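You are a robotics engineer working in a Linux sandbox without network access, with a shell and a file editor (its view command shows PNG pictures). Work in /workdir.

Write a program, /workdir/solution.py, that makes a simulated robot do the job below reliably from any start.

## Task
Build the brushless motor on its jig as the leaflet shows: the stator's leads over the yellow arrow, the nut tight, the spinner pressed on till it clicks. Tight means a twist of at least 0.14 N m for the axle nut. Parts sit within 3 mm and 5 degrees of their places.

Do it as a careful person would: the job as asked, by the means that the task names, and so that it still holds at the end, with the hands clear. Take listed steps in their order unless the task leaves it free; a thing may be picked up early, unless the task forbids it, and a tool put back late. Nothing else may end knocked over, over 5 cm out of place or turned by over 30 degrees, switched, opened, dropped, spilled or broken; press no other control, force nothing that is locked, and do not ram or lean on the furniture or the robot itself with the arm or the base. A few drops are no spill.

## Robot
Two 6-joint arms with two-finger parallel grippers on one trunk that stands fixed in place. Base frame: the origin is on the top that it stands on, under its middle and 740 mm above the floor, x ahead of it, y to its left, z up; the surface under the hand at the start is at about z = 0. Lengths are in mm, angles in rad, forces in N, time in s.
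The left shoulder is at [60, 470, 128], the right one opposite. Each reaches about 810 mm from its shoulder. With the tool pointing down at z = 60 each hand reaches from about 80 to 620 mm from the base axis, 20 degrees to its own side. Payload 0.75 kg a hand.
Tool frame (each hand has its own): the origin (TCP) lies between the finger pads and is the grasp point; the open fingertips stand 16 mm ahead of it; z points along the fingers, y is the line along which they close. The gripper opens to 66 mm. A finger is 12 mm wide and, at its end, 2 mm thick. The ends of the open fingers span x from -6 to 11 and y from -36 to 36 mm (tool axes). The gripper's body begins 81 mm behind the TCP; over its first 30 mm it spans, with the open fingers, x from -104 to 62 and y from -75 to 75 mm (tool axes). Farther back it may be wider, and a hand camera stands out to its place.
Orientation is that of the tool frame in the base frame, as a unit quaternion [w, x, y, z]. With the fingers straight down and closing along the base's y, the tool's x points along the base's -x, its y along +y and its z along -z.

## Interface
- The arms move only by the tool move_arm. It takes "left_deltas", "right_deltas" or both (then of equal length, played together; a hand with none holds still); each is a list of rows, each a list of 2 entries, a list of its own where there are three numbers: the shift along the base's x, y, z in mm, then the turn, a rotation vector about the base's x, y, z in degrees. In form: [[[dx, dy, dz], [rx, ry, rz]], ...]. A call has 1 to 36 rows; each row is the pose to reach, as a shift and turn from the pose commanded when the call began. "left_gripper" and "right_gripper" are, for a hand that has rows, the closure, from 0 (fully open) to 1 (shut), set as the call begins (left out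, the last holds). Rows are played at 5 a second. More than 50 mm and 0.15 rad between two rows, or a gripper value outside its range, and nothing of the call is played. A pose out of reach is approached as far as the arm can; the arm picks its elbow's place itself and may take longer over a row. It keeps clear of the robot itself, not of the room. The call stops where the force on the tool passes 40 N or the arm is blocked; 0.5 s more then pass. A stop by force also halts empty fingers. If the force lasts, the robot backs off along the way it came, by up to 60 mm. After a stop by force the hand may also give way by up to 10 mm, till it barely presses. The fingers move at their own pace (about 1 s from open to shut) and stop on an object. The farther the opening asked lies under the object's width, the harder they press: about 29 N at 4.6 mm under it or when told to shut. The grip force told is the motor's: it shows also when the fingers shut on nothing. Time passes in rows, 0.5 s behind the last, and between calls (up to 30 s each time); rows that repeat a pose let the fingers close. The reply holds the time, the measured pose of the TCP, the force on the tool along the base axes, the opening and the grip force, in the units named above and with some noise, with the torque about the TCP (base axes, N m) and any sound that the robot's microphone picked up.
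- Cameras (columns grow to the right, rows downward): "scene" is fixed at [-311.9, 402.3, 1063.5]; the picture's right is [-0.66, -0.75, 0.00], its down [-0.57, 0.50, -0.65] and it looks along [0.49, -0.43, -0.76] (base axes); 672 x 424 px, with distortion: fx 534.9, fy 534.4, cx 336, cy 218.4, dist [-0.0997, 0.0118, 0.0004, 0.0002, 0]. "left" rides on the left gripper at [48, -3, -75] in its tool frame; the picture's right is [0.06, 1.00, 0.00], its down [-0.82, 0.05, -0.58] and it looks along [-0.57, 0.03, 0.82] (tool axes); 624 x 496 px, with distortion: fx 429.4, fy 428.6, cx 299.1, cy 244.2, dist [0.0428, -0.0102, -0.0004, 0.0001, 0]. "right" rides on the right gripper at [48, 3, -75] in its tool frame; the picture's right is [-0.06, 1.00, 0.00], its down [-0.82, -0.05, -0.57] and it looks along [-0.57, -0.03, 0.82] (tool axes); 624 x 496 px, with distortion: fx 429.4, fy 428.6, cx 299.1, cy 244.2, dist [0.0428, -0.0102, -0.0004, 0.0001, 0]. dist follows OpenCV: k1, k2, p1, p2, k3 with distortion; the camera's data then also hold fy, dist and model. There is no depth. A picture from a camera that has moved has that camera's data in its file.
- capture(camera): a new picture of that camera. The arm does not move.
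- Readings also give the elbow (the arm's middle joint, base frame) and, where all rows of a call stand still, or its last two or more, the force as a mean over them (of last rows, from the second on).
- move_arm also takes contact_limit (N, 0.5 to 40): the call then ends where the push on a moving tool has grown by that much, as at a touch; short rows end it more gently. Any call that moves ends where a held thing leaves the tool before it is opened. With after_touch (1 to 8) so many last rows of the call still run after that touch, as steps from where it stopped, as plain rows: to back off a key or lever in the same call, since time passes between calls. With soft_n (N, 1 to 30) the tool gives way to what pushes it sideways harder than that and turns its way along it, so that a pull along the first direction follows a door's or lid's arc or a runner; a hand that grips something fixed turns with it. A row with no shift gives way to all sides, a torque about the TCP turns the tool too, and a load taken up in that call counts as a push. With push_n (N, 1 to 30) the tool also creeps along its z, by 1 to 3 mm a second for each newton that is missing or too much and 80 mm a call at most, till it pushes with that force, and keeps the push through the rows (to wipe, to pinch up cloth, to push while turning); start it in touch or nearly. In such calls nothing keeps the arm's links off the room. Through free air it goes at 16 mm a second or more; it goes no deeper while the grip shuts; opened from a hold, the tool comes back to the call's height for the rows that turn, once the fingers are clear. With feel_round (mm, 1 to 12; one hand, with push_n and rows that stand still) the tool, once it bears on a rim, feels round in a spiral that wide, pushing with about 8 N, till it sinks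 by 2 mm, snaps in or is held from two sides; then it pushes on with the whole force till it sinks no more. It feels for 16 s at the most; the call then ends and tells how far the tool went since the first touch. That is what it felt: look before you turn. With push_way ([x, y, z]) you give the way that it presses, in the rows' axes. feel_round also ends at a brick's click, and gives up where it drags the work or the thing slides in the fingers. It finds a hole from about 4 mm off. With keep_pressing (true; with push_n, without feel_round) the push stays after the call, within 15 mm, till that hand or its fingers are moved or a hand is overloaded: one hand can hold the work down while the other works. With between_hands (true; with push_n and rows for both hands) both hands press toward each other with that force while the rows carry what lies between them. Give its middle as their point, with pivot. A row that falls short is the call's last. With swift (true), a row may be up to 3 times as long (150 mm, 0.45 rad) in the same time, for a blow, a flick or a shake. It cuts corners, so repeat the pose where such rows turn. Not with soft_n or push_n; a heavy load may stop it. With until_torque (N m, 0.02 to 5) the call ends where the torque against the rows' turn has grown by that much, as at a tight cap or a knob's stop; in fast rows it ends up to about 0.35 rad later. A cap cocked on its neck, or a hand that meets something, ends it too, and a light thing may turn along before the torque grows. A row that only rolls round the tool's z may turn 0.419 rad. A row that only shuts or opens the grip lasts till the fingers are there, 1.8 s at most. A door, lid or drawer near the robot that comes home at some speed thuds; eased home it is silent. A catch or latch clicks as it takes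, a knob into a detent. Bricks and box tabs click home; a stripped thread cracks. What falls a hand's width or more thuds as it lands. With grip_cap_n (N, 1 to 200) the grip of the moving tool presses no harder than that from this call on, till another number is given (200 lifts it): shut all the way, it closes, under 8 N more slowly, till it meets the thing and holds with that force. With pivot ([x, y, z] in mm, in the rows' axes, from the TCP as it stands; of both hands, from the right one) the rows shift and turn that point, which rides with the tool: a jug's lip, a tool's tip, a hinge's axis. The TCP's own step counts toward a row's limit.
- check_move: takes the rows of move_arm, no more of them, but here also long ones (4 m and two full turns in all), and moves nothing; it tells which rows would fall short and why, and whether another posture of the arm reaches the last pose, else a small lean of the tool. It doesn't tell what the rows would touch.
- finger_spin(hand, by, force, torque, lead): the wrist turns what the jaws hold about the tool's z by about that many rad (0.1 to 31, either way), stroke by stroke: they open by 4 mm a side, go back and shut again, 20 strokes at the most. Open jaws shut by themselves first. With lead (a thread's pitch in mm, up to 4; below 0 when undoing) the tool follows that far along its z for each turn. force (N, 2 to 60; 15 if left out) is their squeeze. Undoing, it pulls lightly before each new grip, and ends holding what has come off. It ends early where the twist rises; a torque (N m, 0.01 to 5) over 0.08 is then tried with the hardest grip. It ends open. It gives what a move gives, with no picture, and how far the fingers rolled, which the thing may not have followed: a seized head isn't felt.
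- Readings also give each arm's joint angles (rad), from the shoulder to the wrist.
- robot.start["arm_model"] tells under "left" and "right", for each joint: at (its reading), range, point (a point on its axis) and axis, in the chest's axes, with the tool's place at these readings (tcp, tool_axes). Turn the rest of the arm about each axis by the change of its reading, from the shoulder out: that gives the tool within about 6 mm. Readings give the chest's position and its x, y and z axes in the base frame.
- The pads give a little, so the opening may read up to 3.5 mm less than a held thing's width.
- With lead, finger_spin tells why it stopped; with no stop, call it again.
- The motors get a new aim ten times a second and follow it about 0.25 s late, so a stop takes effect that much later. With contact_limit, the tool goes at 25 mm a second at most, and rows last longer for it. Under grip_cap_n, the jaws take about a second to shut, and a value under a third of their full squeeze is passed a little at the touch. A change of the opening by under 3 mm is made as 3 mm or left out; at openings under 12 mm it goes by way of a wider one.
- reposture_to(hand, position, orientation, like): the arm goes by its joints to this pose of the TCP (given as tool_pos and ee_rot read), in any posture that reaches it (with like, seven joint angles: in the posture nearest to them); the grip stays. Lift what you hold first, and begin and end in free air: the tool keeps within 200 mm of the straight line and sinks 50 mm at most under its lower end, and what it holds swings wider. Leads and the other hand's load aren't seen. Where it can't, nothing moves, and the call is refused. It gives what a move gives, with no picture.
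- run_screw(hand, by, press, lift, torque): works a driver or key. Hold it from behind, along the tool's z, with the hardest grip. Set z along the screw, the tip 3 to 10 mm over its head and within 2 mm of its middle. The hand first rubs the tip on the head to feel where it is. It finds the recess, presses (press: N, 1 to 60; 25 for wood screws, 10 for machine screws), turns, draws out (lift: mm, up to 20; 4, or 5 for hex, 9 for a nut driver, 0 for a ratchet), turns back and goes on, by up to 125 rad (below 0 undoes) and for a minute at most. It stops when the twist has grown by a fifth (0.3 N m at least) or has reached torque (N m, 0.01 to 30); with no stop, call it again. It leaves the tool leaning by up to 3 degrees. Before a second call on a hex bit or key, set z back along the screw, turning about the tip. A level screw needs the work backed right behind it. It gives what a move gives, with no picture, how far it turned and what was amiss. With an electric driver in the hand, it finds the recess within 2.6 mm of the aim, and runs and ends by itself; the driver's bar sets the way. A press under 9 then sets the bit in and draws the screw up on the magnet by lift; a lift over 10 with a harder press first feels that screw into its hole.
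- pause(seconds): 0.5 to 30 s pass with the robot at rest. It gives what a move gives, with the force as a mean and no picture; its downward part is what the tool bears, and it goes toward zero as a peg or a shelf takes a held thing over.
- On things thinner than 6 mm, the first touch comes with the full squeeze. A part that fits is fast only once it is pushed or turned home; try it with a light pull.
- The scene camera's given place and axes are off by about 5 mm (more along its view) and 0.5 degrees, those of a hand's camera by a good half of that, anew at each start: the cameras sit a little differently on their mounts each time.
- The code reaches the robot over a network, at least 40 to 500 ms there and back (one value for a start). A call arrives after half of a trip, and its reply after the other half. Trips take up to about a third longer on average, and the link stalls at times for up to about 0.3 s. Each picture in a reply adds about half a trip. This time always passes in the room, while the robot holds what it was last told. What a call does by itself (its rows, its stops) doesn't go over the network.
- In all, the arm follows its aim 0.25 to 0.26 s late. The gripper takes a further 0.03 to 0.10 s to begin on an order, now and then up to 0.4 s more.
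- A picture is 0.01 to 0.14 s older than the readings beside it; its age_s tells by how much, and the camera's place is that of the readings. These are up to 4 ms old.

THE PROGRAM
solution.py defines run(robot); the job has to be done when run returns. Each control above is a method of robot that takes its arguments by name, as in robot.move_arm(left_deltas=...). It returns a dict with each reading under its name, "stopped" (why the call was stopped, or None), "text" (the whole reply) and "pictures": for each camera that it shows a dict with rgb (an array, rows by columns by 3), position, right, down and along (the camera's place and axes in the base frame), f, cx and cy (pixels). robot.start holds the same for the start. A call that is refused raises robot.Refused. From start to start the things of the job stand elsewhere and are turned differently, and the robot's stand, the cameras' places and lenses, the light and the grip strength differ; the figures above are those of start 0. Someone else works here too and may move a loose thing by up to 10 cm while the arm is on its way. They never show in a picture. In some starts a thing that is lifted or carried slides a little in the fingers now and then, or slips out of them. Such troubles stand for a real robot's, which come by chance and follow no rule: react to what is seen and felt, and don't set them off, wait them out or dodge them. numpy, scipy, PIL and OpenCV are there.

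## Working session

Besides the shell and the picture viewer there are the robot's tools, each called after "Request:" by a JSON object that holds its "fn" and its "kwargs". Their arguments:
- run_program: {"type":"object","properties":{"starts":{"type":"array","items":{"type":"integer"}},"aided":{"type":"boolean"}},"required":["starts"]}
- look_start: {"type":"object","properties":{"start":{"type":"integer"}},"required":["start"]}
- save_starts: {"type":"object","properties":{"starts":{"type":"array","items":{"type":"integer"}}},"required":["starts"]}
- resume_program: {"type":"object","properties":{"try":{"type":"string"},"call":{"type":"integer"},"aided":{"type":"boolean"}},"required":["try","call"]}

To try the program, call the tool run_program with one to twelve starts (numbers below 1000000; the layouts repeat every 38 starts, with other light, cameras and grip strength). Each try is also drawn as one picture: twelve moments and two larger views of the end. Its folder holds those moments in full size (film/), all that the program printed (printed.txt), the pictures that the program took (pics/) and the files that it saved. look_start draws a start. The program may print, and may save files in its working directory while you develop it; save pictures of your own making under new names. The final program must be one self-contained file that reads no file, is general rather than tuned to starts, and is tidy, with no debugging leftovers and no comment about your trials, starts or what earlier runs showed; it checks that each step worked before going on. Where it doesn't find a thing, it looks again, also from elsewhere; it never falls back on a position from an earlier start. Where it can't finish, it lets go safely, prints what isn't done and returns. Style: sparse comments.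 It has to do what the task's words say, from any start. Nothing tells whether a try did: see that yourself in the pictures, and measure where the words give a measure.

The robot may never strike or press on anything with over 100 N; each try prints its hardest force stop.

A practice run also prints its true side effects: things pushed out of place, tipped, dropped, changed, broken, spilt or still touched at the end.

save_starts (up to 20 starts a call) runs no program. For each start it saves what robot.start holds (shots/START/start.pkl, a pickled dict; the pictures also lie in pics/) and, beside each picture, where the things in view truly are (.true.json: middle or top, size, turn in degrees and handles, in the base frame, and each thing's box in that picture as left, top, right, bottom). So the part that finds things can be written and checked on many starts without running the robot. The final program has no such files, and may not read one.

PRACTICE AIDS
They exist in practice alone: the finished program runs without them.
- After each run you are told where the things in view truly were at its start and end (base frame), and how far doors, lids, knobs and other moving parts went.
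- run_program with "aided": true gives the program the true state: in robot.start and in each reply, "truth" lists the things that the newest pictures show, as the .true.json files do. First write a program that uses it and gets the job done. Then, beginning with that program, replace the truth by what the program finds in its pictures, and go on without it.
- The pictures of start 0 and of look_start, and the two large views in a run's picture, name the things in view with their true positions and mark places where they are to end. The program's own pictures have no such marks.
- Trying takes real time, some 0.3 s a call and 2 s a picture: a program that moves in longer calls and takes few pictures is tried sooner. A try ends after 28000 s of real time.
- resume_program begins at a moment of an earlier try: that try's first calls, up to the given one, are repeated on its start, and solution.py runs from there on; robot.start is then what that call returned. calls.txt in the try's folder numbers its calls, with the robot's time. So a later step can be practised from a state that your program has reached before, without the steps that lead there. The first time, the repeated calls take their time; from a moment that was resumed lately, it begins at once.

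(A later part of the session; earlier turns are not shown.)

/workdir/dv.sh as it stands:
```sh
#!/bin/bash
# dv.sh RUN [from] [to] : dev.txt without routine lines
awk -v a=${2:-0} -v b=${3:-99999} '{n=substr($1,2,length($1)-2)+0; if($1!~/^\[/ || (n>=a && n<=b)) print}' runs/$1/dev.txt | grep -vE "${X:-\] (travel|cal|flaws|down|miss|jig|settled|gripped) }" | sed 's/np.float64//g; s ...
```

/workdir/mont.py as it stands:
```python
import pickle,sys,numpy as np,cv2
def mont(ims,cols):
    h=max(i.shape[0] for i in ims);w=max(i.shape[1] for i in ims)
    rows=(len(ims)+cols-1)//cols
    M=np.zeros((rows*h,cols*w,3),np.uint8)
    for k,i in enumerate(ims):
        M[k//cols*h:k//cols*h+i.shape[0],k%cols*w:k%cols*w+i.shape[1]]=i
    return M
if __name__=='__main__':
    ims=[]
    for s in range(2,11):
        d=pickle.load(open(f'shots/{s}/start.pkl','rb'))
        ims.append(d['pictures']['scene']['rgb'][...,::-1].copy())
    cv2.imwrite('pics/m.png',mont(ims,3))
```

```bash
cd /workdir && cat src/70_bench.py src/75_handling.py
```

```text
# ---------------------------------------------------------------- looking round

PARKING = {"left": pose(facing(0), [330, 450, 260]), "right": pose(facing(0), [330, -450, 260])}
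TURNS = (0, 0.7, -0.7, 1.5, -1.5, 2.3, -2.3)
SURVEY = {"right": [(x, y, 10) for k, x in enumerate((130, 270, 410, 540))
                    for y in (-520, -345, -170, 5, 180)[::-1 if k % 2 else 1]],
          "left": [(x, y, 10) for x in (150, 330, 510) for y in (60, 220, 380)]}
TILES = lattice((0, -720, 0), (700, 460, 0), 66)


class Bench:
    """The two hands and what is known of the things round them."""

    def __init__(self, robot):
        self.robot = robot
        self.right, self.left = Hand(robot, "right"), Hand(robot, "left")
        self.room = Room()
        self.room.set_walls(610, -610)  # The hands keep inside these till the walls have been seen.
        self.jig, self.stack = None, []
        self.loose = {}
        self.last_seen = {part: np.array([300.0, -150, 0]) for part in PARTS}
        self.mistaken = {part: [] for part in PARTS}
        self.tried = []  # The grasps tried on the part in work.
        self.dropped = set()

    def set_jig(self, T):
        self.jig = pose(rot(Z * azimuth(T[:3, 0])), T[:3, 3] * [1, 1, 0])
        self.room.set_jig(self.jig, self.stack)

    def set_part(self, part, T):
        self.loose[part], self.room.solids[part], self.last_seen[part] = T, part_solids(part, T), T[:3, 3]

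    def unset_part(self, part):
        self.loose.pop(part, None)
        self.room.solids.pop(part, None)

    def doubt(self, part):
        """Takes it that a part is not where it was thought to be."""
        self.mistaken[part].append(self.loose[part][:3, 3])
        self.unset_part(part)

    def travel(self, hand, goal, onward=()):
        """Goes to a pose by a clear way; tells whether there was one."""
        path = route(hand, self.room, goal, onward)
        done = path is not None and hand.follow(path)
        say("travel", hand.side, goal[:3, 3], path and len(path), done, hand.tool()[:3, 3] - goal[:3, 3], hand.reply["stopped"]) #dev
        return done

    def park(self, hand):
        hand.grip(66)
        if not any(self.travel(hand, shift(P) @ PARKING[hand.side]) for P in ((0, 0, 0), (-40, 0, 30), (0, 0, 60))):
            raise Trouble(f"the {hand.side} arm cannot get out of the way")

    def ready(self, hand):
        """Clears the way for a hand."""
        other = self.left if hand is self.right else self.right
        if norm(other.tool()[:3, 3] - PARKING[other.side][:3, 3]) > 90:
            self.park(other)
        if not hand.sights:
            self.calibrate(hand)

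    def view(self, hand, target, wishes):
        """A picture of a target from the first of some (turn, lean, distance) that can be reached."""
        for wish in wishes:
            T = viewpoint(hand, target, *wish)
            sight = np.linspace(apply(T, hand.seat[:3, 3]), target, 12)[:-3]
            if (hand.joints(T) is not None and self.room.gaps(T, gripper_balls(66)).min() > 15
                    and self.room.gaps(np.eye(4), np.c_[sight, np.zeros(9)], ["axle"]).min() > 5
                    and self.travel(hand, T)):
                return hand.look()
        return None

    def calibrate(self, hand):
        """Learns an arm's flaws by looking at the jig from several sides."""
        if hand is self.right:
            views = [[(turn, lean, distance)] for turn, lean, distance in [
                (0, 0, 320), (0, -0.3, 215), (1.2, 0.1, 210), (2.3, -0.1, 210), (0, 0.1, 205),
                (-1.2, 0.1, 210), (-2.3, -0.1, 210), (-0.6, -0.2, 270), (0.5, 0.45, 230)]]
        else:
            views = [[(turn, lean + more, distance + 150 * more) for more in np.arange(0, 0.65, 0.1)]
                     for turn, lean, distance in [(0, 0.1, 340), (0.35, 0.3, 290), (-0.35, 0.3, 290),
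                                                  (0, 0.5, 260), (0, 0.2, 250)]]
        pictures = []
        for wishes in views:
            picture = self.view(hand, apply(self.jig, Z * 35), wishes)
            if picture is None:
                continue
            pictures.append(picture)
            if len(pictures) == 1:
                hand.find_fingers(pictures)
                picture.pose = hand.camera(picture.q)
            guess = self.jig
            if len(hand.sights) < 3:
                guess = spot_jig(picture, self.jig[:3, 3], 60, azimuth(self.jig[:3, 0]) + np.arange(-2, 3) * 0.07)[0]
            fit = Fit([picture], jig_shape(self.stack), guess, [30, 30, 30, 0.1, 0.1, 0.1], (10, 7, 5, 3, 2, 2))
            say("cal", hand.side, fit.hits, fit.quality, offset(self.jig, fit.pose) * DEG) #dev
            if fit.quality > 0.55 and fit.hits > 40:
                if not self.right.sights:
                    self.set_jig(self.jig @ inv(fit.pose) @ by_arrow(picture, fit.pose))
                    fit = Fit([picture], jig_shape(), by_arrow(picture, fit.pose), fit.slack, (3, 2))
                hand.learn(picture, self.jig, fit)
        if len(hand.sights) < 2 or not hand.find_fingers(pictures):
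            raise Trouble(f"the {hand.side} arm could not take its bearings from the jig")
        hand.learn()
        say("flaws", hand.flaws[:12] * 1000, hand.flaws[12:15], hand.flaws[15:18] * 1000, hand.flaws[18:], offset(hand.mount, hand.seat) * DEG, hand.bias) #dev

    def sight_jig(self, picture, part=None, T=None):
        """The jig's pose as this picture has it, leaving out what a part at T covers."""
        view, shape = picture.without(T, part.radius + 1, 0, part.height) if part else picture, jig_shape(self.stack)
        fit = Fit([view], shape, self.jig, [1.5, 1.5, 1, 0.004, 0.004, 0.01], (7, 5, 3, 2, 2))
        if fit.quality < 0.65:
            starts = [best_shift(view, shape, self.jig @ pose(rot(Z * yaw)), 25)[1] for yaw in np.arange(-3, 4) * 0.05]
            fit = best_fit([fit] + [Fit([view], shape, S, fit.slack, (5, 3, 2, 2)) for S in starts])
        say("jig", fit.hits, fit.quality, offset(self.jig, fit.pose) * DEG) #dev
        if fit.quality < 0.5 or fit.hits < 20:
            return self.jig
        self.set_jig(fit.pose)
        return fit.pose

    def survey(self, hand, targets):
        wishes = [(turn, lean, 340) for turn in (0, 0.8, -0.8, 1.7, -1.7) for lean in (-0.15, 0.05, 0.25, 0.45)]
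        pictures = [picture for P in targets if (picture := self.view(hand, np.array(P, float), wishes))]
        for picture in pictures:
            self.room.cover(picture, ["robot", "leaflet", "axle", *self.loose])
        return pictures

    def look_round(self):
        """Finds the jig, the things that stand about and the parts."""
        for hand in (self.left, self.right):
            self.park(hand)
        for away in (0, 0, 90):
            if away:
                self.travel(self.right, shift([-away, 0, away]) @ PARKING["right"])
            scene = Picture(self.robot.capture(camera="scene")["pictures"]["scene"])
            if (jig := find_jig(scene)) is not None:
                break
        else:
            raise Trouble("the jig is not to be seen")
        self.set_jig(jig)
        self.room.set_leaflet(find_leaflet(scene, self.jig))
        self.ready(self.right)
        mark("survey") #dev
        pictures = self.survey(self.right, SURVEY["right"])
        mark("survey") #dev
        plan = wood_plan(pictures)
        self.room.set_walls(table_reach(plan[305:], PLAN[305:, 0, 0]), table_reach(plan[:, 95::-1].T, PLAN[0, 95::-1, 1]))
        boards = find_boards(pictures, plan)
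        for T in boards:
            self.room.add_board(T)
        for part in (STATOR, BELL, LOWER_BEARING, UPPER_BEARING, COLLAR, SPACER, NUT, SPINNER):
            self.pick_out(part, pictures, TILES, 0.58)
        boards.sort(key=lambda T: norm(T[:3, 3] - self.last_seen[SPACER]) - norm(T[:3, 3] - self.last_seen[COLLAR]))
        for T, pegs in zip(boards, (STATOR_PEGS, ROTOR_PEGS)):
            self.room.add_pegs(T, pegs)

    def pick_out(self, part, pictures, tiles, least):
        score, T = find_part(pictures, self.room, part, tiles, self.mistaken[part], part in self.dropped)
        if score > least:
            self.set_part(part, T)
            say("found", part.name, score, truth(part, T, True)) #dev
        for picture in pictures:
            self.room.cover(picture, [part])
        return score > least

    def search(self, part):
        """Looks for a part: round where it last was, then everywhere, then with the other hand."""
        if self.tried:
            self.dropped.add(part)
        near = self.last_seen[part] * [1, 1, 0]
        pictures = self.survey(self.right, near + [(-60, -60, 10), (-60, 60, 10), (60, 60, 10), (60, -60, 10)])
        if self.pick_out(part, pictures, TILES[norm(TILES - near) < 200], 0.62):
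            return
        pictures += self.survey(self.right, SURVEY["right"])
        if self.pick_out(part, pictures, TILES, 0.58):
            return
        self.ready(self.left)
        pictures += self.survey(self.left, SURVEY["left"])
        self.ready(self.right)
        if not self.pick_out(part, pictures, TILES, 0.4):
            raise Lost(f"the {part.name} is nowhere to be seen")

    def locate(self, part):
        """Has a close look at a loose part, searching for it if it is not where it was."""
        self.right.grip(66)
        for _ in range(4):
            if part not in self.loose:
                self.search(part)
            T = self.loose[part]
            for turns in (TURNS, TURNS[3:] + TURNS[1:3], TURNS[::-1]):
                wishes = [(turn, lean, distance) for distance in (190, 240, 300, 380)
                          for lean in (0, 0.25, 0.5) for turn in turns]
                picture = self.view(self.right, apply(T, part.middle), wishes)
                if picture is None:
                    return T
                fit = recognise(picture, part, T, 10, 3, 0.2)
                say("locate", part.name, fit.hits, fit.quality, offset(T, fit.pose) * DEG, "truth", truth(part, fit.pose)) #dev
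                if fit.quality > 0.6:
                    if part in (NUT, COLLAR) and part in self.dropped and not is_lying(fit.pose):
                        fit.pose = which_way_up(picture, part, fit.pose)
                    self.set_part(part, self.room.grounded(part, fit.pose, picture.eye))
                    return self.loose[part]
                if fit.quality < 0.4:
                    break
            self.doubt(part)
        raise Trouble(f"the {part.name} cannot be made out")


# ---------------------------------------------------------------- handling

class Handler(Bench):
    """Takes, carries and sets down parts."""

    def take(self, hand, part, options):
        """Grips a loose part by the first grasp that the arm can get to, and lifts it."""
        T = self.loose[part]
        for _, grasp, opening in options:
            hand.grip(opening)
            if self.travel(hand, T @ grasp @ shift(-Z * HOVER), [T @ grasp]):
                break
        else:
            self.tried += [T @ options[0][1], T @ options[-1][1]]
            raise Trouble(f"there is no way to the {part.name}")
        self.tried.append(T @ grasp)
        for span, back in ((12, 5), (4, 0)):
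            fit = recognise(hand.look(), part, T, span, 2, 0.08)
            say("take", part.name, fit.hits, fit.quality, offset(T, fit.pose) * DEG, "truth", truth(part, fit.pose)) #dev
            if fit.quality < 0.5 or norm(offset(T, fit.pose)[3:]) > 0.6:
                raise Trouble(f"the {part.name} is not where it was")
            T = fit.pose
            if back:
                hand.slide(T @ grasp @ shift(-Z * back))
        ok = hand.settle(T @ grasp, 0.9, 0.9, 0.025, (PAD, 0, 13))
        say("settled", ok, offset(T @ grasp, hand.tool()) * DEG, hand.force) #dev
        if norm(offset(T @ grasp, hand.tool())[:3]) > 3 or hand.is_pushed():
            raise Trouble(f"the fingers met something beside the {part.name}")
        hand.grip(0, grip_cap_n=200)
        say("gripped", hand.width, hand.reply[hand.side + "_grasp_force"], offset(T @ grasp, hand.tool()) * DEG, hand.force) #dev
        self.unset_part(part)
        hand.part, hand.held = part, inv(hand.tool()) @ T
        self.lift_clear(hand)
        self.check_hold(hand, hand.look())

    def lift_clear(self, hand):
        """Lifts the held part off what it lies on, and off the axle if it is round it."""
        foot = (hand.tool() @ hand.held - self.jig)[:3, 3]
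        hand.slide(shift(Z * max(28, (AXLE_TOP + 12 - foot[2]) * (norm(foot[:2]) < 20))) @ hand.tool())

    def check_hold(self, hand, picture):
        """Sees how the part now sits between the fingers."""
        part, tool = hand.part, hand.tool()
        T = tool @ hand.held
        kept = Fit([picture], part.shape, T, leeway(part, T, 0.25, 0.5, 0.02), (3, 2, 2))
        fit = recognise(picture, part, T, 6, 2.5, 0.08)
        if fit.quality < 0.6:
            fit = best_fit([fit, recognise(picture, part, T, 12, 5, 0.25)])
        if kept.quality > 0.5 and kept.score > fit.score - 0.07:
            fit = kept
        say("hold", part.name, hand.width, fit.hits, fit.quality, offset(hand.held, inv(tool) @ fit.pose) * DEG, "truth", truth(part, fit.pose)) #dev
        if fit.quality < 0.5:
            raise Trouble(f"the {part.name} has turned in the hand")
        hand.held = inv(tool) @ fit.pose

    def bring(self, hand, goal):
        """Carries the held part to above the best of a goal's poses, and gives that pose."""
        for _, place in best_places(hand, self.room, hand.part, hand.held, goal, 4):
            tool = place @ inv(hand.held)
            if self.travel(hand, shift(Z * goal.rise) @ tool, [tool]):
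                return place
        raise Trouble(f"there is no way to take the {hand.part.name} down")

    def lower(self, hand, place, end, step=7):
        """Takes the held part straight down to a height over its place, or till it bears; gives its height."""
        def height():
            return (hand.tool() @ hand.held - place)[2, 3]

        aim = height()
        while aim > end:
            aim = max(aim - (step if aim > 10 else min(step, 3.5)), end)
            free = hand.slide(shift(Z * aim) @ place @ inv(hand.held), 3)
            say("down", aim, free, offset(place, hand.tool() @ hand.held) * DEG, hand.force, hand.width, hand.reply["stopped"]) #dev
            if not free or hand.force[2] > 6.5 and height() > aim + 1.8:
                break
        return height()

    def release(self, hand):
        """Lets go of the held part and draws the fingers clear; gives the part's pose."""
        part, T = hand.part, hand.tool() @ hand.held
        hand.part = None
        hand.grip(min(66, part.breadth(inv(hand.held)) + 14))
        self.room.solids[part] = part_solids(part, T)
        hand.slide(shift(Z * (60 if part is SPINNER else 30)) @ hand.tool())
        return T

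    def set_down(self, hand, place):
        room = self.room.gaps(place @ inv(hand.held), gripper_balls(round(hand.width)), [hand.part]).min()
        self.lower(hand, place, max(-4, 1 - room))

    def set_aside(self, hand, goal):
        part, place = hand.part, self.bring(hand, goal)
        self.set_down(hand, place)
        while isinstance(goal, TurnOver) and hand is self.right and tilt(place) > 0.8:
            rising = place[:3, 2 if is_lying(place) else 0]  # On the way over, a stator's leads have to go up.
            way = 1 if np.cross(rising, Z) @ hand.tool()[:3, 1] < 0 else -1
            place = self.tip_over(hand, place, way * (np.pi / 2 if is_lying(place) else np.pi - part.lying))
        self.set_part(part, self.release(hand))

    def lean_over(self, hand, point, yaw, end):
        start = np.arcsin(hand.tool()[:3, 2] @ heading(yaw))
        for lean in np.linspace(start, end, int(abs(end - start) / 0.55) + 2):
            if not hand.slide(pinching(point, yaw, lean)):
                raise Trouble("there is no room to turn the hand")

    def tip_over(self, hand, place, angle):
        """Grips a part that has just been set down anew from one side and tips it over; gives its new pose."""
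        part, hand.part = hand.part, None
        yaw, point, lean = azimuth(hand.tool()[:3, 1]) - np.pi / 2, pinch_point(part, place), TIPPING[int(angle < 0)]
        hand.grip(min(66, 2 * part.radius + 10))
        self.lean_over(hand, point + Z * 6, yaw, lean)
        hand.settle(pinching(point, yaw, lean), 1.2, 1.2, 0.03, PADS)
        hand.grip(0, grip_cap_n=200)
        say("regrip", hand.width, hand.force) #dev
        hand.part, hand.held = part, inv(hand.tool()) @ place
        self.lean_over(hand, point + Z * (part.radius + 8), yaw, lean + angle)
        spot = shift((place - part.resting(place[:3, :3]))[:3, 3])
        place = spot @ part.resting(rot(heading(yaw - np.pi / 2) * angle) @ place[:3, :3])
        self.set_down(hand, place)
        return place

    def fetch(self, part):
        """Takes a part in the right hand, shifting it first if it lies badly."""
        for shifts in range(6):
            T = self.locate(part)
            options = [] if is_tumbled(part, T) else best_grasps(
                self.right, self.room, part, T, OnAxle(self.jig, part), self.tried)
            say("grasps", [(round(float(c), 1), round(float(np.degrees(slant(T @ g)))), o) for c, g, o in options]) #dev
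            cost = options[0][0] - (5 if part is SPINNER else 0) if options else np.inf
            if options and (shifts or cost < 4.5) or not self.shift_part(part, cost - 2):
                if not options:
                    self.doubt(part)
                    raise Trouble(f"neither hand can take the {part.name} where it lies")
                return self.take(self.right, part, options)
        raise Trouble(f"the {part.name} cannot be taken")

    def shift_part(self, part, limit):
        """Moves a part to where the right hand can take it well, if that costs less than a limit."""
        T, plans = self.loose[part], []
        for hand, extra in ((self.right, 0), (self.left, 6 if is_tumbled(part, T) else 1.5)):
            goals = [TurnOver(hand, self.room, part, T)] if is_tumbled(part, T) else asides(hand, self.room, part)
            for goal in (goal for goal in goals if len(goal.spots)):
                options = best_grasps(hand, self.room, part, T, goal, self.tried)
                say("shift", hand.side, type(goal).__name__, len(goal.spots), [(round(float(c), 1), round(float(np.degrees(slant(T @ g)))), o) for c, g, o in options]) #dev
                if options and options[0][0] + extra < limit:
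                    plans.append((-options[0][0] - extra, hand, goal, options))
        if plans:
            _, hand, goal, options = highest(plans)
            self.ready(hand)
            self.take(hand, part, options)
            self.set_aside(hand, goal)
            self.ready(self.right)
        return bool(plans)

    def free_hands(self):
        """Sets down what a hand still holds and backs it away."""
        for hand in (self.left, self.right):
            if part := hand.part:
                self.lift_clear(hand)
                for goal in asides(hand, self.room, part):
                    if hand.part:
                        with contextlib.suppress(Trouble):
                            self.set_aside(hand, goal)
                if hand.part:
                    self.put_back(hand)
            elif hand.tool()[2, 3] < 150:
                hand.grip(min(66, hand.width + 12))
                hand.slide(hand.tool() @ shift(-Z * HOVER))

    def recover(self, part):
        if part not in self.loose:
            self.last_seen[part] = min((hand.tool()[:3, 3] for hand in (self.left, self.right)), key=lambda P: P[2])
        self.free_hands()
        self.ready(self.right)

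    def put_back(self, hand):
        """Returns the held part to where it was taken from, or else lowers it straight down."""
        part, place = hand.part, self.tried[-1] @ hand.held
        if not self.travel(hand, shift(Z * 30) @ self.tried[-1]):
            place = hand.tool() @ hand.held
            place[2, 3] = 0
        self.lower(hand, place, -3)
        self.set_part(part, self.release(hand))
```

```bash
cd /workdir && X=zzz ./dv.sh 029_start80 405 462 | cut -c1-200 | tail -60; ls runs/029_start80; ls runs/029_start80/pics | wc -l
```

```text
[406] hold collar 20.8 31 1.0 [-0.0  0.0  0.0  0.1  0.3 -0.0] truth [ 0.7 -0.5  0.4] T1/2
[406] jig 53 0.96 [-0.3 -0.2 -0.6  0.1  0.1 -0.0]
[406] miss [ 0.7 -0.1 -0.1  0.7  0.5 -0.1]
[407] down 17.53 True [ 0.4  0.3 14.3 -0.1  0.3  0.1] [1.5 1.0 4.4] 20.8 None
[408] down 10.53 True [ 0.7  0.2 10.3 -0.0 -0.2  0.1] [4.8 5.1 2.0] 20.8 None
[409] down 3.53 True [-0.1 -0.2  1.4 -0.2  0.1  0.1] [0.6 1.3 4.2] 20.8 None
[410] down 0.03 True [ 0.1 -0.3  0.4 -0.0  0.0 -0.0] [4.2 4.3 2.1] 20.8 None
[411] down -1 True [ 0.2 -0.1 -0.1 -0.0 -0.1 -0.2] [ 3.7  4.0 11.9] 20.8 None
[416] travel right [ 327.9 -189.5  151.7] 6 True [ 1.5 -0.6  1.8] None
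[417] jig 93 1.0 [-0.4  0.3 -0.5 -0.0  0.1  0.0]
[419] travel right [ 291.6 -201.9  129.8] 7 True [-1.8 -3.5  5.9] None
[420] jig 62 0.91 [ 0.9  0.8 -0.8 -0.3  0.0 -0.1]
[420] inspect collar 61 0.97 [-0.1 -0.2  0.7  0.0 -0.0  0.0] truth [1.2 0.5 1.1] T0/0
[420] ===== nut
[423] travel right [ 129.3 -193.8  105.1] 7 True [-1.8 -0.0 -4.9] None
[424] locate nut 40 0.98 [ 0.8  3.2 -1.5 -0.1 -0.0 -0.0] truth [-0.1  3.3  1.4] T0/0
[424] grasps []
[424] shift right SetAside 5 [(0.4, 7, 39), (0.4, 8, 39), (0.4, 8, 39), (0.4, 7, 39), (0.4, 7, 39), (0.4, 8, 39), (0.5, 8, 39), (0.5, 7, 39), (0.6, 7, 39), (0.6, 7, 39), 
[424] shift left SetAside 5 [(3.2, 30, 39), (4.0, 37, 39), (4.2, 37, 39), (4.3, 37, 39), (4.4, 37, 39), (4.5, 37, 39), (4.6, 37, 39), (5.5, 45, 39), (5.6, 45, 39), (5.7, 
[427] travel right [ 144.7 -145.4   56.6] 6 True [ 1.0 -2.7 -3.0] None
[428] take nut 21 0.54 [ 0.6  0.0 -1.6  0.4 -0.5  0.0] truth [ 0.5  3.3 -0.2] T1/0
[430] take nut 30 0.77 [-1.0 -0.4  0.8  0.2  0.0 -0.0] truth [-0.5  2.9  0.6] T1/0
[431] settled True [ 0.1  0.4 -0.7 -0.4  0.4 -0.3] [-0.8  0.2  3.8]
[432] gripped 23.2 22.1 [ 0.0  0.7 -0.6 -0.4  0.3 -0.1] [0.8 0.2 0.0]
[434] hold nut 23.2 22 0.85 [-0.3  0.2 -0.0 -0.3 -0.3  0.0] truth [0.7 2.5 0.6] T1/0
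[436] travel right [ 505.4 -504.0   49.6] 29 True [ 0.6  1.5 -8.3] None
[437] down 14.77 True [-0.4  1.5 15.0 -0.4 -0.5  0.2] [ 3.2 -0.2  2.1] 23.2 None
[438] down 7.77 True [-1.8  0.1  5.3 -0.6  0.1  0.2] [ 1.9 -0.6  3.8] 23.2 None
[439] down 4.27 True [ 0.4 -0.2  4.3  0.1  0.0 -0.2] [ 8.6 -0.8  0.9] 23.2 None
[440] down 0.77 True [-0.2  0.7  2.0 -0.1 -0.1 -0.3] [ 4.1 -0.8 10.7] 23.2 None
[441] down -2.34 True [ 0.4  1.1  1.7  0.3 -0.3 -0.3] [-1.8  1.0 12.7] 23.2 None
[446] travel right [ 462.0 -502.4  103.5] 3 True [ 3.1 -1.3  2.9] None
[447] locate nut 41 1.0 [-0.4  0.2 -2.1 -0.0 -0.0  0.0] truth [-6.  -3.5 -0.9] T0/0
[447] grasps [(0.2, 0, 39), (0.2, 0, 39), (0.2, 0, 39), (0.2, 0, 39), (0.2, 0, 39), (0.2, 0, 39), (0.3, 0, 39), (0.3, 0, 39), (0.3, 0, 39), (0.3, 0, 39), (0.3, 0, 39), (0
[450] travel right [ 500.3 -503.3   55.1] 3 True [-1.3  1.3 -2.7] None
[451] take nut 32 0.78 [ 0.6  0.5 -0.5 -0.0  0.0 -0.0] truth [-5.5 -3.5 -0.9] T0/0
[453] take nut 33 0.8 [ 0.1  0.1 -0.6 -0.2 -0.2  0.0] truth [-5.4 -3.5 -1.5] T1/0
[454] settled True [ 0.6  0.1 -0.4 -0.5 -0.1  0.3] [-0.1  1.0  2.7]
[455] gripped 23.8 21.5 [ 0.2 -0.2 -0.1 -0.5 -0.2  0.7] [4.2 0.3 2.7]
[457] hold nut 23.8 25 0.93 [ 0.3  0.0  0.3  0.0  0.3 -0.0] truth [-4.9 -3.7 -0.3] T0/0
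[459] TROUBLE the nut slipped out of the hand
calls.txt
dev.txt
film
film.png
log.pkl
pics
printed.txt
solution.py
state_collar.pkl
state_lower bearing.pkl
state_nut.pkl
state_rotor bell.pkl
state_spacer.pkl
state_stator.pkl
state_upper bearing.pkl
520
```

```bash
cd /workdir && cat src/65_moves.py
```

```text
# ---------------------------------------------------------------- planning moves

HOVER = 36.0
TIPPING = np.radians([-41, 49])  # The leans between which a hand can tip a part over near the table.


def cheapest(options):
    return sorted((option for option in options if option[0] < np.inf), key=lambda option: option[0])


def within_reach(hand, T):
    """Joints for a pose, or for one a little nearer to or farther from the shoulder."""
    outward = unit((T[:3, 3] - hand.chain.shoulder) * [1, 1, 0])
    for change in (0, -15, 15, -35, 35, -70, 70, -120):
        q = hand.joints(shift(outward * change) @ T)
        if q is not None:
            return q
    return None


def twist(hand, tools):
    """How far the wrist has to roll for these tool poses."""
    outward = unit((tools[..., :3, 3] - hand.chain.shoulder) * [1, 1, 0])
    return np.arccos(np.clip((tools[..., :3, 1] * np.cross(Z, outward)).sum(-1), -1, 1))


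def strain(hand, tools):
    worst = 0
    for T in tools:
        if worst < np.inf:
            worst = max(worst, hand.chain.strain(hand.joints(T)))
    return worst


def route(hand, room, goal, onward=()):
    """A clear path of joint poses to a goal, as low as it can be; None if there is none."""
    balls = gripper_balls(round(hand.width))
    if hand.part:
        balls = np.concatenate([balls, load_balls(hand.part, hand.held)])
    now, end, beyond = hand.tool(), hand.joints(goal), [hand.joints(T) for T in onward]
    if any(q is None for q in [end, *beyond]):
        return None
    middle = pose(facing(0), [290, 0.5 * hand.chain.shoulder[1], 230])
    ways = [(height, []) for height in (0, 85, 118, 150, 200, 260)] + [(170, [middle])]
    ways = ways[int(norm(goal[:2, 3] - now[:2, 3]) > 70):]
    for clearance, (height, detour) in itertools.product((12, 4), ways):
        raised = [[shift(Z * (height - T[2, 3])) @ T] if T[2, 3] < height - 5 else [] for T in (now, goal)]
        stops = [hand.q, *(within_reach(hand, T) for T in raised[0] + detour + raised[1]), end]
        if any(q is None for q in stops):
            continue
        legs = list(zip(stops, stops[1:]))
        poses = np.array([now] + [hand.tool(q) for a, b in legs for q in hand.between(a, b, 10)])
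        gaps = room.gaps(poses, balls)
        needed = [gaps[k] - 1 + 0.25 * norm(poses[:, :3, 3] - poses[k, :3, 3])[:, None] for k in (0, -1)]
        if (gaps >= np.minimum(clearance, np.minimum(*needed))).all():
            path = [q for a, b in legs for q in [a] + hand.between(a, b)][1:]
            if all(map(hand.chain.tucked_in, path[2:])) and hand.allowed(path + beyond):
                return path
    return None


def viewpoint(hand, target, turn, lean, distance):
    """The tool pose from which the camera sees a target just beyond the fingertips."""
    R = facing(azimuth(target - hand.chain.shoulder) + turn, lean)
    return pose(R, target - R @ (hand.seat[:3, 3] + distance * np.array([-0.45, 0, 0.893])))


def pinching(point, yaw, lean):
    return pose(facing(yaw, lean), point) @ shift(-PADS)


def pinch_point(part, T):
    """Where a part is held to be turned over: in its widest place, with the fingertips off the ground."""
    P = apply(T, Z * part.bulk[0][2] / 2)
    return P + Z * max(0, 8.5 - P[2] + (T - part.resting(T[:3, :3]))[2, 3])


def turning_grasps(part, T):
    if is_lying(T):
        yaws = azimuth(T[:3, 2]) + np.array([0, np.pi])
    else:
        yaws = [yaw for yaw in np.radians(np.arange(0, 360, 15))
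                if part is not STATOR or abs(heading(yaw) @ T[:3, 0]) > 0.65]
    choices = list(itertools.product(yaws, np.linspace(-0.75, 0.75, 7)))
    return (np.array([inv(T) @ pinching(pinch_point(part, T), yaw, lean) for yaw, lean in choices]),
            np.array([4 * lean ** 2 for _, lean in choices]))


def grasps(part, T):
    """Tool poses in the frame of a part at T that come from above, with a cost for each."""
    up = T[2, :3]
    if abs(up[2]) > 0.87:
        yaws, reach = np.radians(np.arange(5, 360, 10)), 3
    else:
        yaws = azimuth(up) + np.radians([0, 12, -12, 24, -24, 180, 168, 192, 156, 204])
        reach = 0.35 * part.radius
    found = []
    for yaw in yaws:
        for lean in np.radians(np.arange(-180, 180, 7.5)):
            R = facing(yaw, lean)
            if up @ R[:, 2] > -0.6 or up[2] > 0.87 and abs(lean) > 0.8:
                continue
            height = min(part.tips + 3 + 4 * abs(np.sin(lean)), part.height - 3 * (abs(lean) > 0.8))
            if up[2] < -0.87:
                height = min(height, part.height / 2)
            pad = np.array([0 if part is NUT and lean == 0 else PAD, 0, 16 - reach])
            cost = 4 * np.arccos(min(1, -up @ R[:, 2])) ** 2 + 12 * (up @ R[:, 1]) ** 2
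            found.append((pose(R, Z * height - R @ pad), cost + (part is STATOR and abs(R[0, 1]) > 0.8)))
    if abs(up[2]) < 0.3:
        for roll, side in itertools.product((0, 0.2, -0.2), (-1, 1)):
            down = -heading(azimuth(up) + roll)
            R = np.column_stack([np.cross(Z * side, down), Z * side, down])
            found.append((pose(R, part.middle - R @ [PAD, 0, 18.5 - part.radius]), 3 + 10 * roll ** 2))
    return np.array([G for G, _ in found]), np.array([cost for _, cost in found])


class OnAxle:
    """The poses in which a part can end on the axle."""

    def __init__(self, jig, part):
        poses = spun(jig @ shift(Z * part.seat))
        self.poses = poses[[len(poses) // 2]] if part is STATOR else poses
        self.rise = max(AXLE_TOP, NUT.seat + NUT.height * (part is SPINNER)) + 14 - part.seat
        self.steepest = 0.1 if part is NUT else 1.45 if part is SPINNER else 1.0

    def ends(self, held):
        return self.poses


class SetAside:
    """Poses in which a part can rest on free spots, standing or else lying."""
    rise, steepest = 30, 1.0

    def __init__(self, part, spots, lying):
        self.part, self.spots, self.lying = part, spots, lying

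    def ends(self, held):
        if not self.lying:
            return np.concatenate([spun(spot, 8) for spot in self.spots])
        back = -inv(held)[:3, 2]
        up, lean = unit(back * [1, 1, 0]), np.arcsin(back[2])
        pitch = np.clip(lean - np.clip(lean, -0.75, 0.75), -0.7, 0.3)
        return self.spots @ self.part.resting(rot(-Y * pitch) @ np.array([Z, np.cross(up, Z), up]))


class TurnOver:
    """Poses in which a tumbled part can be set down as it lies, with room for the right hand to tip it over."""
    rise, steepest = 30, 1.0

    def __init__(self, hand, room, part, T):
        rest = part.lying if is_lying(T) else np.pi * (tilt(T) > 2)
        self.part, self.up = part, unit(T[2, :3] * [1, 1, 0]) * np.sin(rest) + Z * np.cos(rest)
        leans = np.linspace(*TIPPING, 4) if hand.side == "right" else [0]
        sweep = np.array([pinching(Z * up, 0, lean) for up in (22 if part is BELL else 10, 50) for lean in leans])
        balls = gripper_balls(min(66, round(2 * part.radius + 10)))
        costs = [(room.crowding(S @ sweep, balls, ["table", part], 15).sum(), S)
                 for spot in free_spots(hand, room, part, 40) for S in spun(spot)]
        reached = (S for _, S in cheapest(costs) if strain(hand, S @ sweep) < 1)
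        self.spots = np.array(list(itertools.islice(reached, 12)))

    def ends(self, held):
        ahead = unit(np.cross(held[1, :3], self.up))
        return self.spots @ self.part.resting(np.array([ahead, np.cross(self.up, ahead), self.up]))


def best_places(hand, room, part, held, goal, count):
    """Those of a goal's poses that the hand can take a part down to, as (cost, pose), best first."""
    places, found = goal.ends(held), []
    places = places[slant(places @ inv(held)) < goal.steepest]
    if not len(places):
        return []
    tools = places @ inv(held)
    balls = gripper_balls(round(part.breadth(inv(held)) + 6))
    costs = room.crowding(shift(Z * 2.5) @ tools, balls, [part])
    if np.isinf(costs).all():
        costs = room.crowding(shift(Z * 9) @ tools, balls, [part]) + LAST_RESORT
    costs += 0.5 * twist(hand, tools) ** 2 + 4 * slant(tools) ** 2
    for k in np.argsort(costs)[:min(40, np.isfinite(costs).sum())]:
        if sum(cost <= costs[k] for cost, _ in found) >= count:
            break
        found.append((costs[k] + strain(hand, [shift(Z * up) @ tools[k] for up in (-3, goal.rise)]), places[k]))
    return cheapest(found)[:count]


def best_grasps(hand, room, part, T, goal, tried=()):
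    """Grasps that are clear and in reach at both ends, as (cost, grasp, opening), best first."""
    choices, base_costs = (turning_grasps if isinstance(goal, TurnOver) else grasps)(part, T)
    for tool in tried:
        if norm(tool[:3, 3] - T[:3, 3]) < 50:
            base_costs += 2.0 * (abs((T @ choices)[:, :3, 1] @ tool[:3, 1]) > 0.93)
    useful = [slant(goal.ends(inv(G))[:1] @ G)[0] < goal.steepest - 0.05 for G in choices]
    breadths, options, found = np.array([part.breadth(G) for G in choices]), [], []
    for breadth, (spare, extra) in itertools.product(set(breadths[useful]), ((15, 0), (9, 1.5))):
        opening, group = min(66, round(breadth + spare)), useful & (breadths == breadth)
        tools, balls = T @ choices[group], gripper_balls(opening)
        costs = base_costs[group] + extra + 0.15 * twist(hand, tools) ** 2
        for back in (0, 15, HOVER):
            costs += room.crowding(tools @ shift(-Z * back), balls, [part]) / 2
        astray = [room.gaps(shift(4 * way) @ tools, balls, [part]).min(1) for way in (X, -X, Y, -Y)]
        costs += 2.5 * (np.min(astray, 0) < 0.3)
        options += [(cost, G, opening) for cost, G in zip(costs, choices[group])]
    for cost, G, opening in cheapest(options):
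        cost += strain(hand, [T @ G, T @ G @ shift(-Z * HOVER), shift(Z * 30) @ T @ G])
        if cost < LAST_RESORT:
            places = best_places(hand, room, part, inv(G), goal, 1)
            found += [(cost + more, G, opening) for more, _ in places if more < LAST_RESORT]
        if len(found) == 12:
            break
    return cheapest(found)


def free_spots(hand, room, part, count):
    """Clear places on the table or a board that a hand can reach, and the right one take a part from."""
    width = {STATOR: 40, SPINNER: 32}.get(part, part.radius + 4)
    points = lattice((140, -540, 0), (500, 140, 0), 12)
    points[:, 2] = room.ground(points, width + 6)
    points = points[np.isfinite(points[:, 2])]
    spots = np.array([shift(P) for P in points])
    ring = np.concatenate([arc(r, z, 10, ANY)[:, 0] for r in (width, width / 2, 1) for z in (6, 22)])
    gaps = room.gaps(spots, np.c_[ring, np.zeros(len(ring))], ["table", "boards", part]).min(1)
    far = np.maximum(norm(points[:, :2] - hand.chain.shoulder[:2]), norm(points[:, :2] - RIGHT_SHOULDER))
    headroom = room.gaps(spots, np.array([[0, 0, 130, 0]]), ["table", part]).min(1)
    costs = (np.maximum(1 - gaps / 45, 0) * 3 + np.maximum(1 - headroom / 115, 0) * 4
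             + (np.maximum(abs(far - 400) - 90, 0) / 80) ** 2)
    chosen = []
    for k in np.argsort(np.where(gaps > 8, costs, np.inf))[:(gaps > 8).sum()]:
        if all(norm(points[k] - spot[:3, 3]) > 45 for spot in chosen):
            chosen.append(spots[k])
        if len(chosen) == count:
            break
    return chosen


def asides(hand, room, part):
    """The ways to set a part aside: standing, and the spinner also lying so that the right hand can get at it."""
    standing = free_spots(hand, room, part, 5)
    if not standing:
        return []
    goals = [SetAside(part, np.array(standing), False)]
    if part is SPINNER:
        spots = np.concatenate([spun(spot, 12) for spot in standing])
        tools = spots @ pose(facing(np.pi, 0.75), Z * (part.radius + 12))
        near = norm((tools @ [0, 0, -200, 1])[:, :2] - RIGHT_SHOULDER)
        clear = room.gaps(tools, gripper_balls(round(part.waist + 15)), ["table", part]).min(1) > 4
        goals.append(SetAside(part, spots[clear & (near > 230) & (near < 520)], True))
    return [goal for goal in goals if len(goal.spots)]
```

```bash
cd /workdir && cat fv.py | head -30; python3 fv.py 2 0.9 029_start80:487 029_start80:484 029_start80:483 029_start80:482; cat o5.py
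```

```text
import sys,pickle,glob,cv2,numpy as np
from mont import mont
# fv.py cols scale run:n[:x0,y0,x1,y1] ...
cols,sc=int(sys.argv[1]),float(sys.argv[2]); ims=[]; L={}; run=None
for a in sys.argv[3:]:
    f=a.split(':')
    if '_' in f[0]: run=f.pop(0)
    n=int(f[0])
    if run not in L: L[run]=pickle.load(open(f'runs/{run}/log.pkl','rb'))
    n,_,_,o=[l for l in L[run]['log'] if l[0]<=n and l[1]=='capture'][-1]
    im=cv2.imdecode(list(o['pictures'].values())[0]['rgb'],1)[...,::-1]; box=[int(x) for x in f[1].split(',')] if len(f)>1 else [0,0,im.shape[1],im.shape[0]]
    im=im[box[1]:box[3],box[0]:box[2]]; g=min(2,125/np.percentile(im,75)); im=cv2.resize(np.clip(im*max(g,1.),0,255).astype(np.uint8),None,fx=sc,fy=sc,interpolation=cv2.INTER_CUBIC if sc>1 else cv2.INTER_AREA)
    last={}
    for m,name,pts,hits,q,T in L[run]['fits']:
        if m==n and (name not in last or hits>=last[name][1]): last[name]=(pts,hits,q)
    for k,(name,(pts,hits,q)) in enumerate(last.items()):
        for u in (pts-box[:2]+.5)*sc-.5:
            if abs(u).max()<3000: cv2.circle(im,(int(round(u[0])),int(round(u[1]))),1,[(0,255,0),(255,0,255),(255,255,0)][k%3],-1)
    cv2.putText(im,f"{run[-8:]} {n} "+' '.join(f'{k[:4]} {v[2]:.2f}' for k,v in last.items()),(3,14),0,.5,(0,255,255),1); ims.append(im)
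cv2.imwrite('pics/m.png',mont(ims,cols))
from ds import *
import sys,os,time
src=open('d7.py').read(); _pk=pickle; exec(src[src.index('def _enc'):src.index('def dump')])
def state(run,tag):
    d=pickle.load(open(f'runs/{run}/state_{tag}.pkl','rb')); b=Builder(FR(d['start'])); s=_dec(d['state'])
    for h in(b.right,b.left): h.__dict__.update(s[h.side])
    b.room.__dict__.update(s['room']); b.__dict__.update(s['bench']); return b
if __name__=='__main__':
  for r in sorted(glob.glob("runs/026_*")):
    run=os.path.basename(r); out=[]; t0=time.time()
    for part in(STATOR,BELL,NUT):
        if not os.path.exists(f'{r}/state_{part.name}.pkl'): continue
        try: b=state(run,part.name)
        except Exception: continue
        g=TurnOver(b.right,b.room,part,pose(rot(X*np.pi))); out.append(f"{part.name} {len(g.spots)}")
    print(run,out,f'{time.time()-t0:.1f}s')
```

View /workdir/pics/m.png

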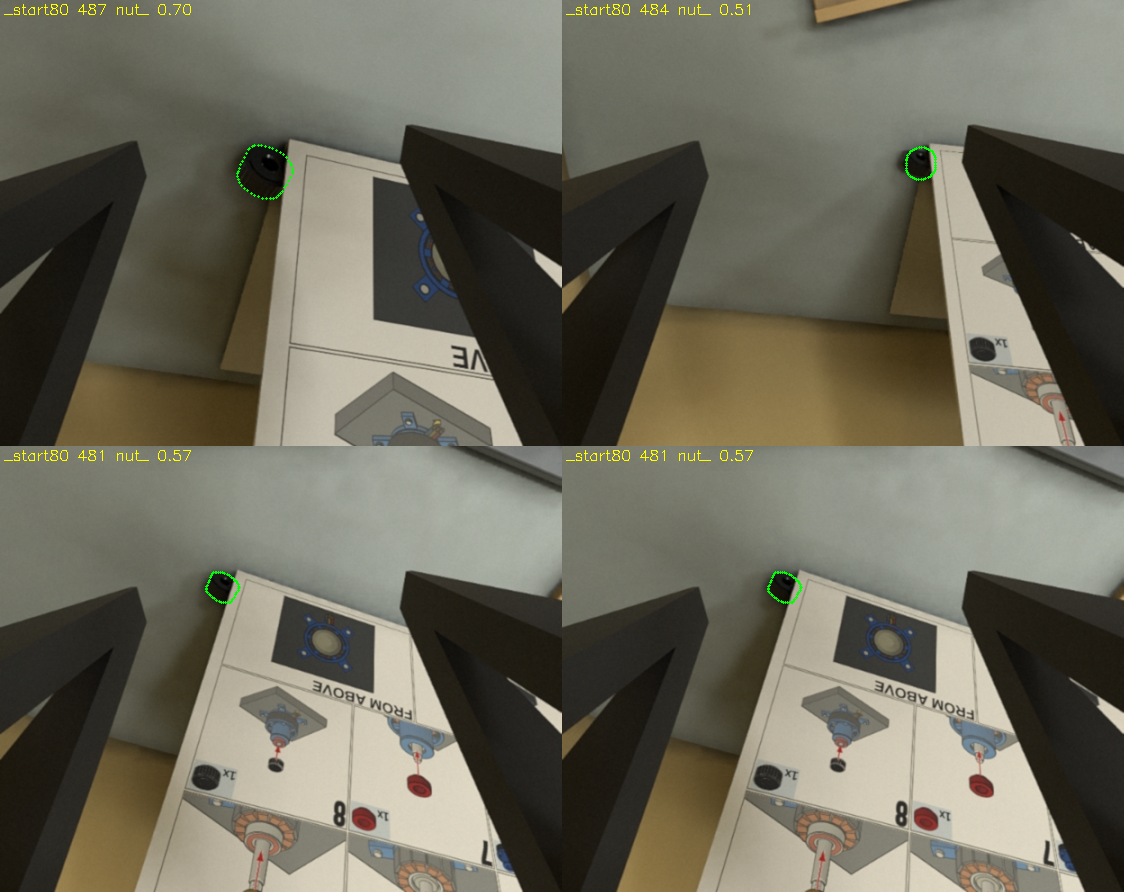

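```bash
cd /workdir && grep -n "=====" runs/029_start81/dev.txt | tail -3; X='\] (travel|cal|flaws|jig|settled) ' ./dv.sh 029_start81 590 700 | cut -c1-170 | head -90
```

```text
229:[335] ===== collar
256:[374] ===== nut
310:[497] ===== spinner
[602] hold spinner 36.7 48 0.91 [-0.1 -0.0 -0.1 -0.1  0.4  0.0] truth [-0.9 -1.1  1.6] T1/1
[602] miss [0.6 1.1 0.7 0.1 0.9 0.6]
[610] hold spinner 36.7 52 0.98 [-0.1 -0.1  0.0 -0.1  0.2 -0.0] truth [-0.8 -1.   1.3] T0/1
[610] miss [-0.9 -0.4  1.4  0.0  0.2  0.2]
[625] hold spinner 36.7 52 0.98 [-0.0  0.0  0.0  0.1  0.1 -0.0] truth [-1.  -0.6  1.5] T0/1
[625] miss [ 0.5  0.8  0.6  0.2  0.2 -0.3]
[627] hold spinner 36.7 46 0.87 [-0.1  0.0  0.0  0.0  0.1 -0.0] truth [-1.3 -1.6  1.2] T1/1
[627] miss [ 0.3  0.4  1.3 -0.2  0.7 -0.1]
[628] down 25.57 True [-0.8  1.0 24.2 -0.0 -0.2  0.3] [-2.7 -4.4  1.7] 36.7 None
[629] down 22.57 True [-0.6  1.0 22.9  0.1  0.3 -0.0] [6.1 4.5 3.6] 36.7 None
[630] down 19.57 True [-0.4  1.0 21.6  0.1  0.5 -0.1] [2.8 1.8 6.1] 36.7 None
[631] down 16.57 True [-0.3  1.2 21.3  0.4  0.6  0.1] [ 3.1 -0.3 12.2] 36.7 None
[632] hold spinner 36.7 49 0.94 [-0.0 -0.0 -0.0  0.0  0.6 -0.0] truth [-0.5 -1.1  1. ] T1/0
[632] miss [-0.7  1.2 -5.9  0.2  1.4 -0.0]
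[645] hold spinner 36.7 48 0.92 [-0.1 -0.0  0.0 -0.0  0.2  0.0] truth [-0.9 -0.9  1.3] T1/1
[645] miss [-0.2 -0.3  1.4 -0.1  0.6 -0.2]
[646] down 25.69 True [-0.4  1.0 22.2 -0.2 -0.6  0.0] [-3.1 -2.6  1.9] 36.7 None
[647] down 22.69 True [-0.5  0.8 22.1 -0.1 -0.1 -0.5] [ 8.0  5.4 -2.1] 36.7 None
[648] down 19.69 True [ 0.5  1.5 21.5  0.3  0.2 -0.2] [3.9 3.1 6.2] 36.7 None
[649] down 16.69 True [ 0.0  1.4 21.2  0.3  1.0 -0.5] [ 1.8 -0.9 11.2] 36.7 None
[650] hold spinner 36.7 47 0.92 [-0.1 -0.0  0.0  0.1  0.4  0.0] truth [-1.4 -0.9  0.9] T2/0
[650] miss [-0.1  1.5 -5.9  0.2  1.6 -0.5]
[666] hold spinner 36.7 50 0.93 [-0.0 -0.0 -0.1  0.0  1.0  0.0] truth [-1.5 -1.   0.9] T1/0
[666] miss [-0.9 -1.9  1.0  0.4  1.0 -0.9]
[681] hold spinner 36.7 50 0.93 [-0.1  0.0 -0.0 -0.0  0.2  0.0] truth [-1.  -0.8  1.3] T1/1
[681] miss [-0.5  0.4  0.4 -0.4  0.6 -0.2]
[682] down 24.67 True [ 0.1  1.1 24.0  0.1  0.1 -0.0] [1.8 0.9 3.5] 36.7 None
[683] down 21.67 True [ 0.7  1.4 22.2  0.3  0.3 -0.3] [6.7 3.2 5.4] 36.7 None
[684] down 18.67 True [ 0.6  1.5 21.5 -0.2  0.4 -0.2] [ 0.0 -3.8  4.3] 36.7 None
[685] down 15.67 True [ 0.3  1.4 21.2  0.1  0.8 -0.1] [ 4.0  1.3 10.0] 36.7 None
[685] TROUBLE the spinner does not go down the axle
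[690] down 24.77 True [27.6  4.0  1.0  0.6  0.1 -2.0] [-6.6  0.5  1.1] 36.7 None
[691] down 17.77 True [17.2  1.2 -2.5  0.4 -0.6 -0.6] [-0.6  1.0  2.2] 36.7 None
[692] down 10.77 True [ 9.8 -0.3  0.5 -0.2  0.1 -0.3] [0.4 0.2 1.8] 36.7 None
[693] down 3.77 True [ 3.9 -0.4 -0.5 -0.1  0.1 -0.2] [ 0.6 -0.2  3.3] 36.7 None
[694] down 0.27 True [ 1.5 -0.6  0.2 -0.1  0.2 -0.1] [-6.1 -0.2  1.8] 36.7 None
[695] down -3.23 True [ 0.3 -0.5  0.8 -0.1  0.3 -0.1] [ 4.6  0.1 11.8] 36.7 None
```

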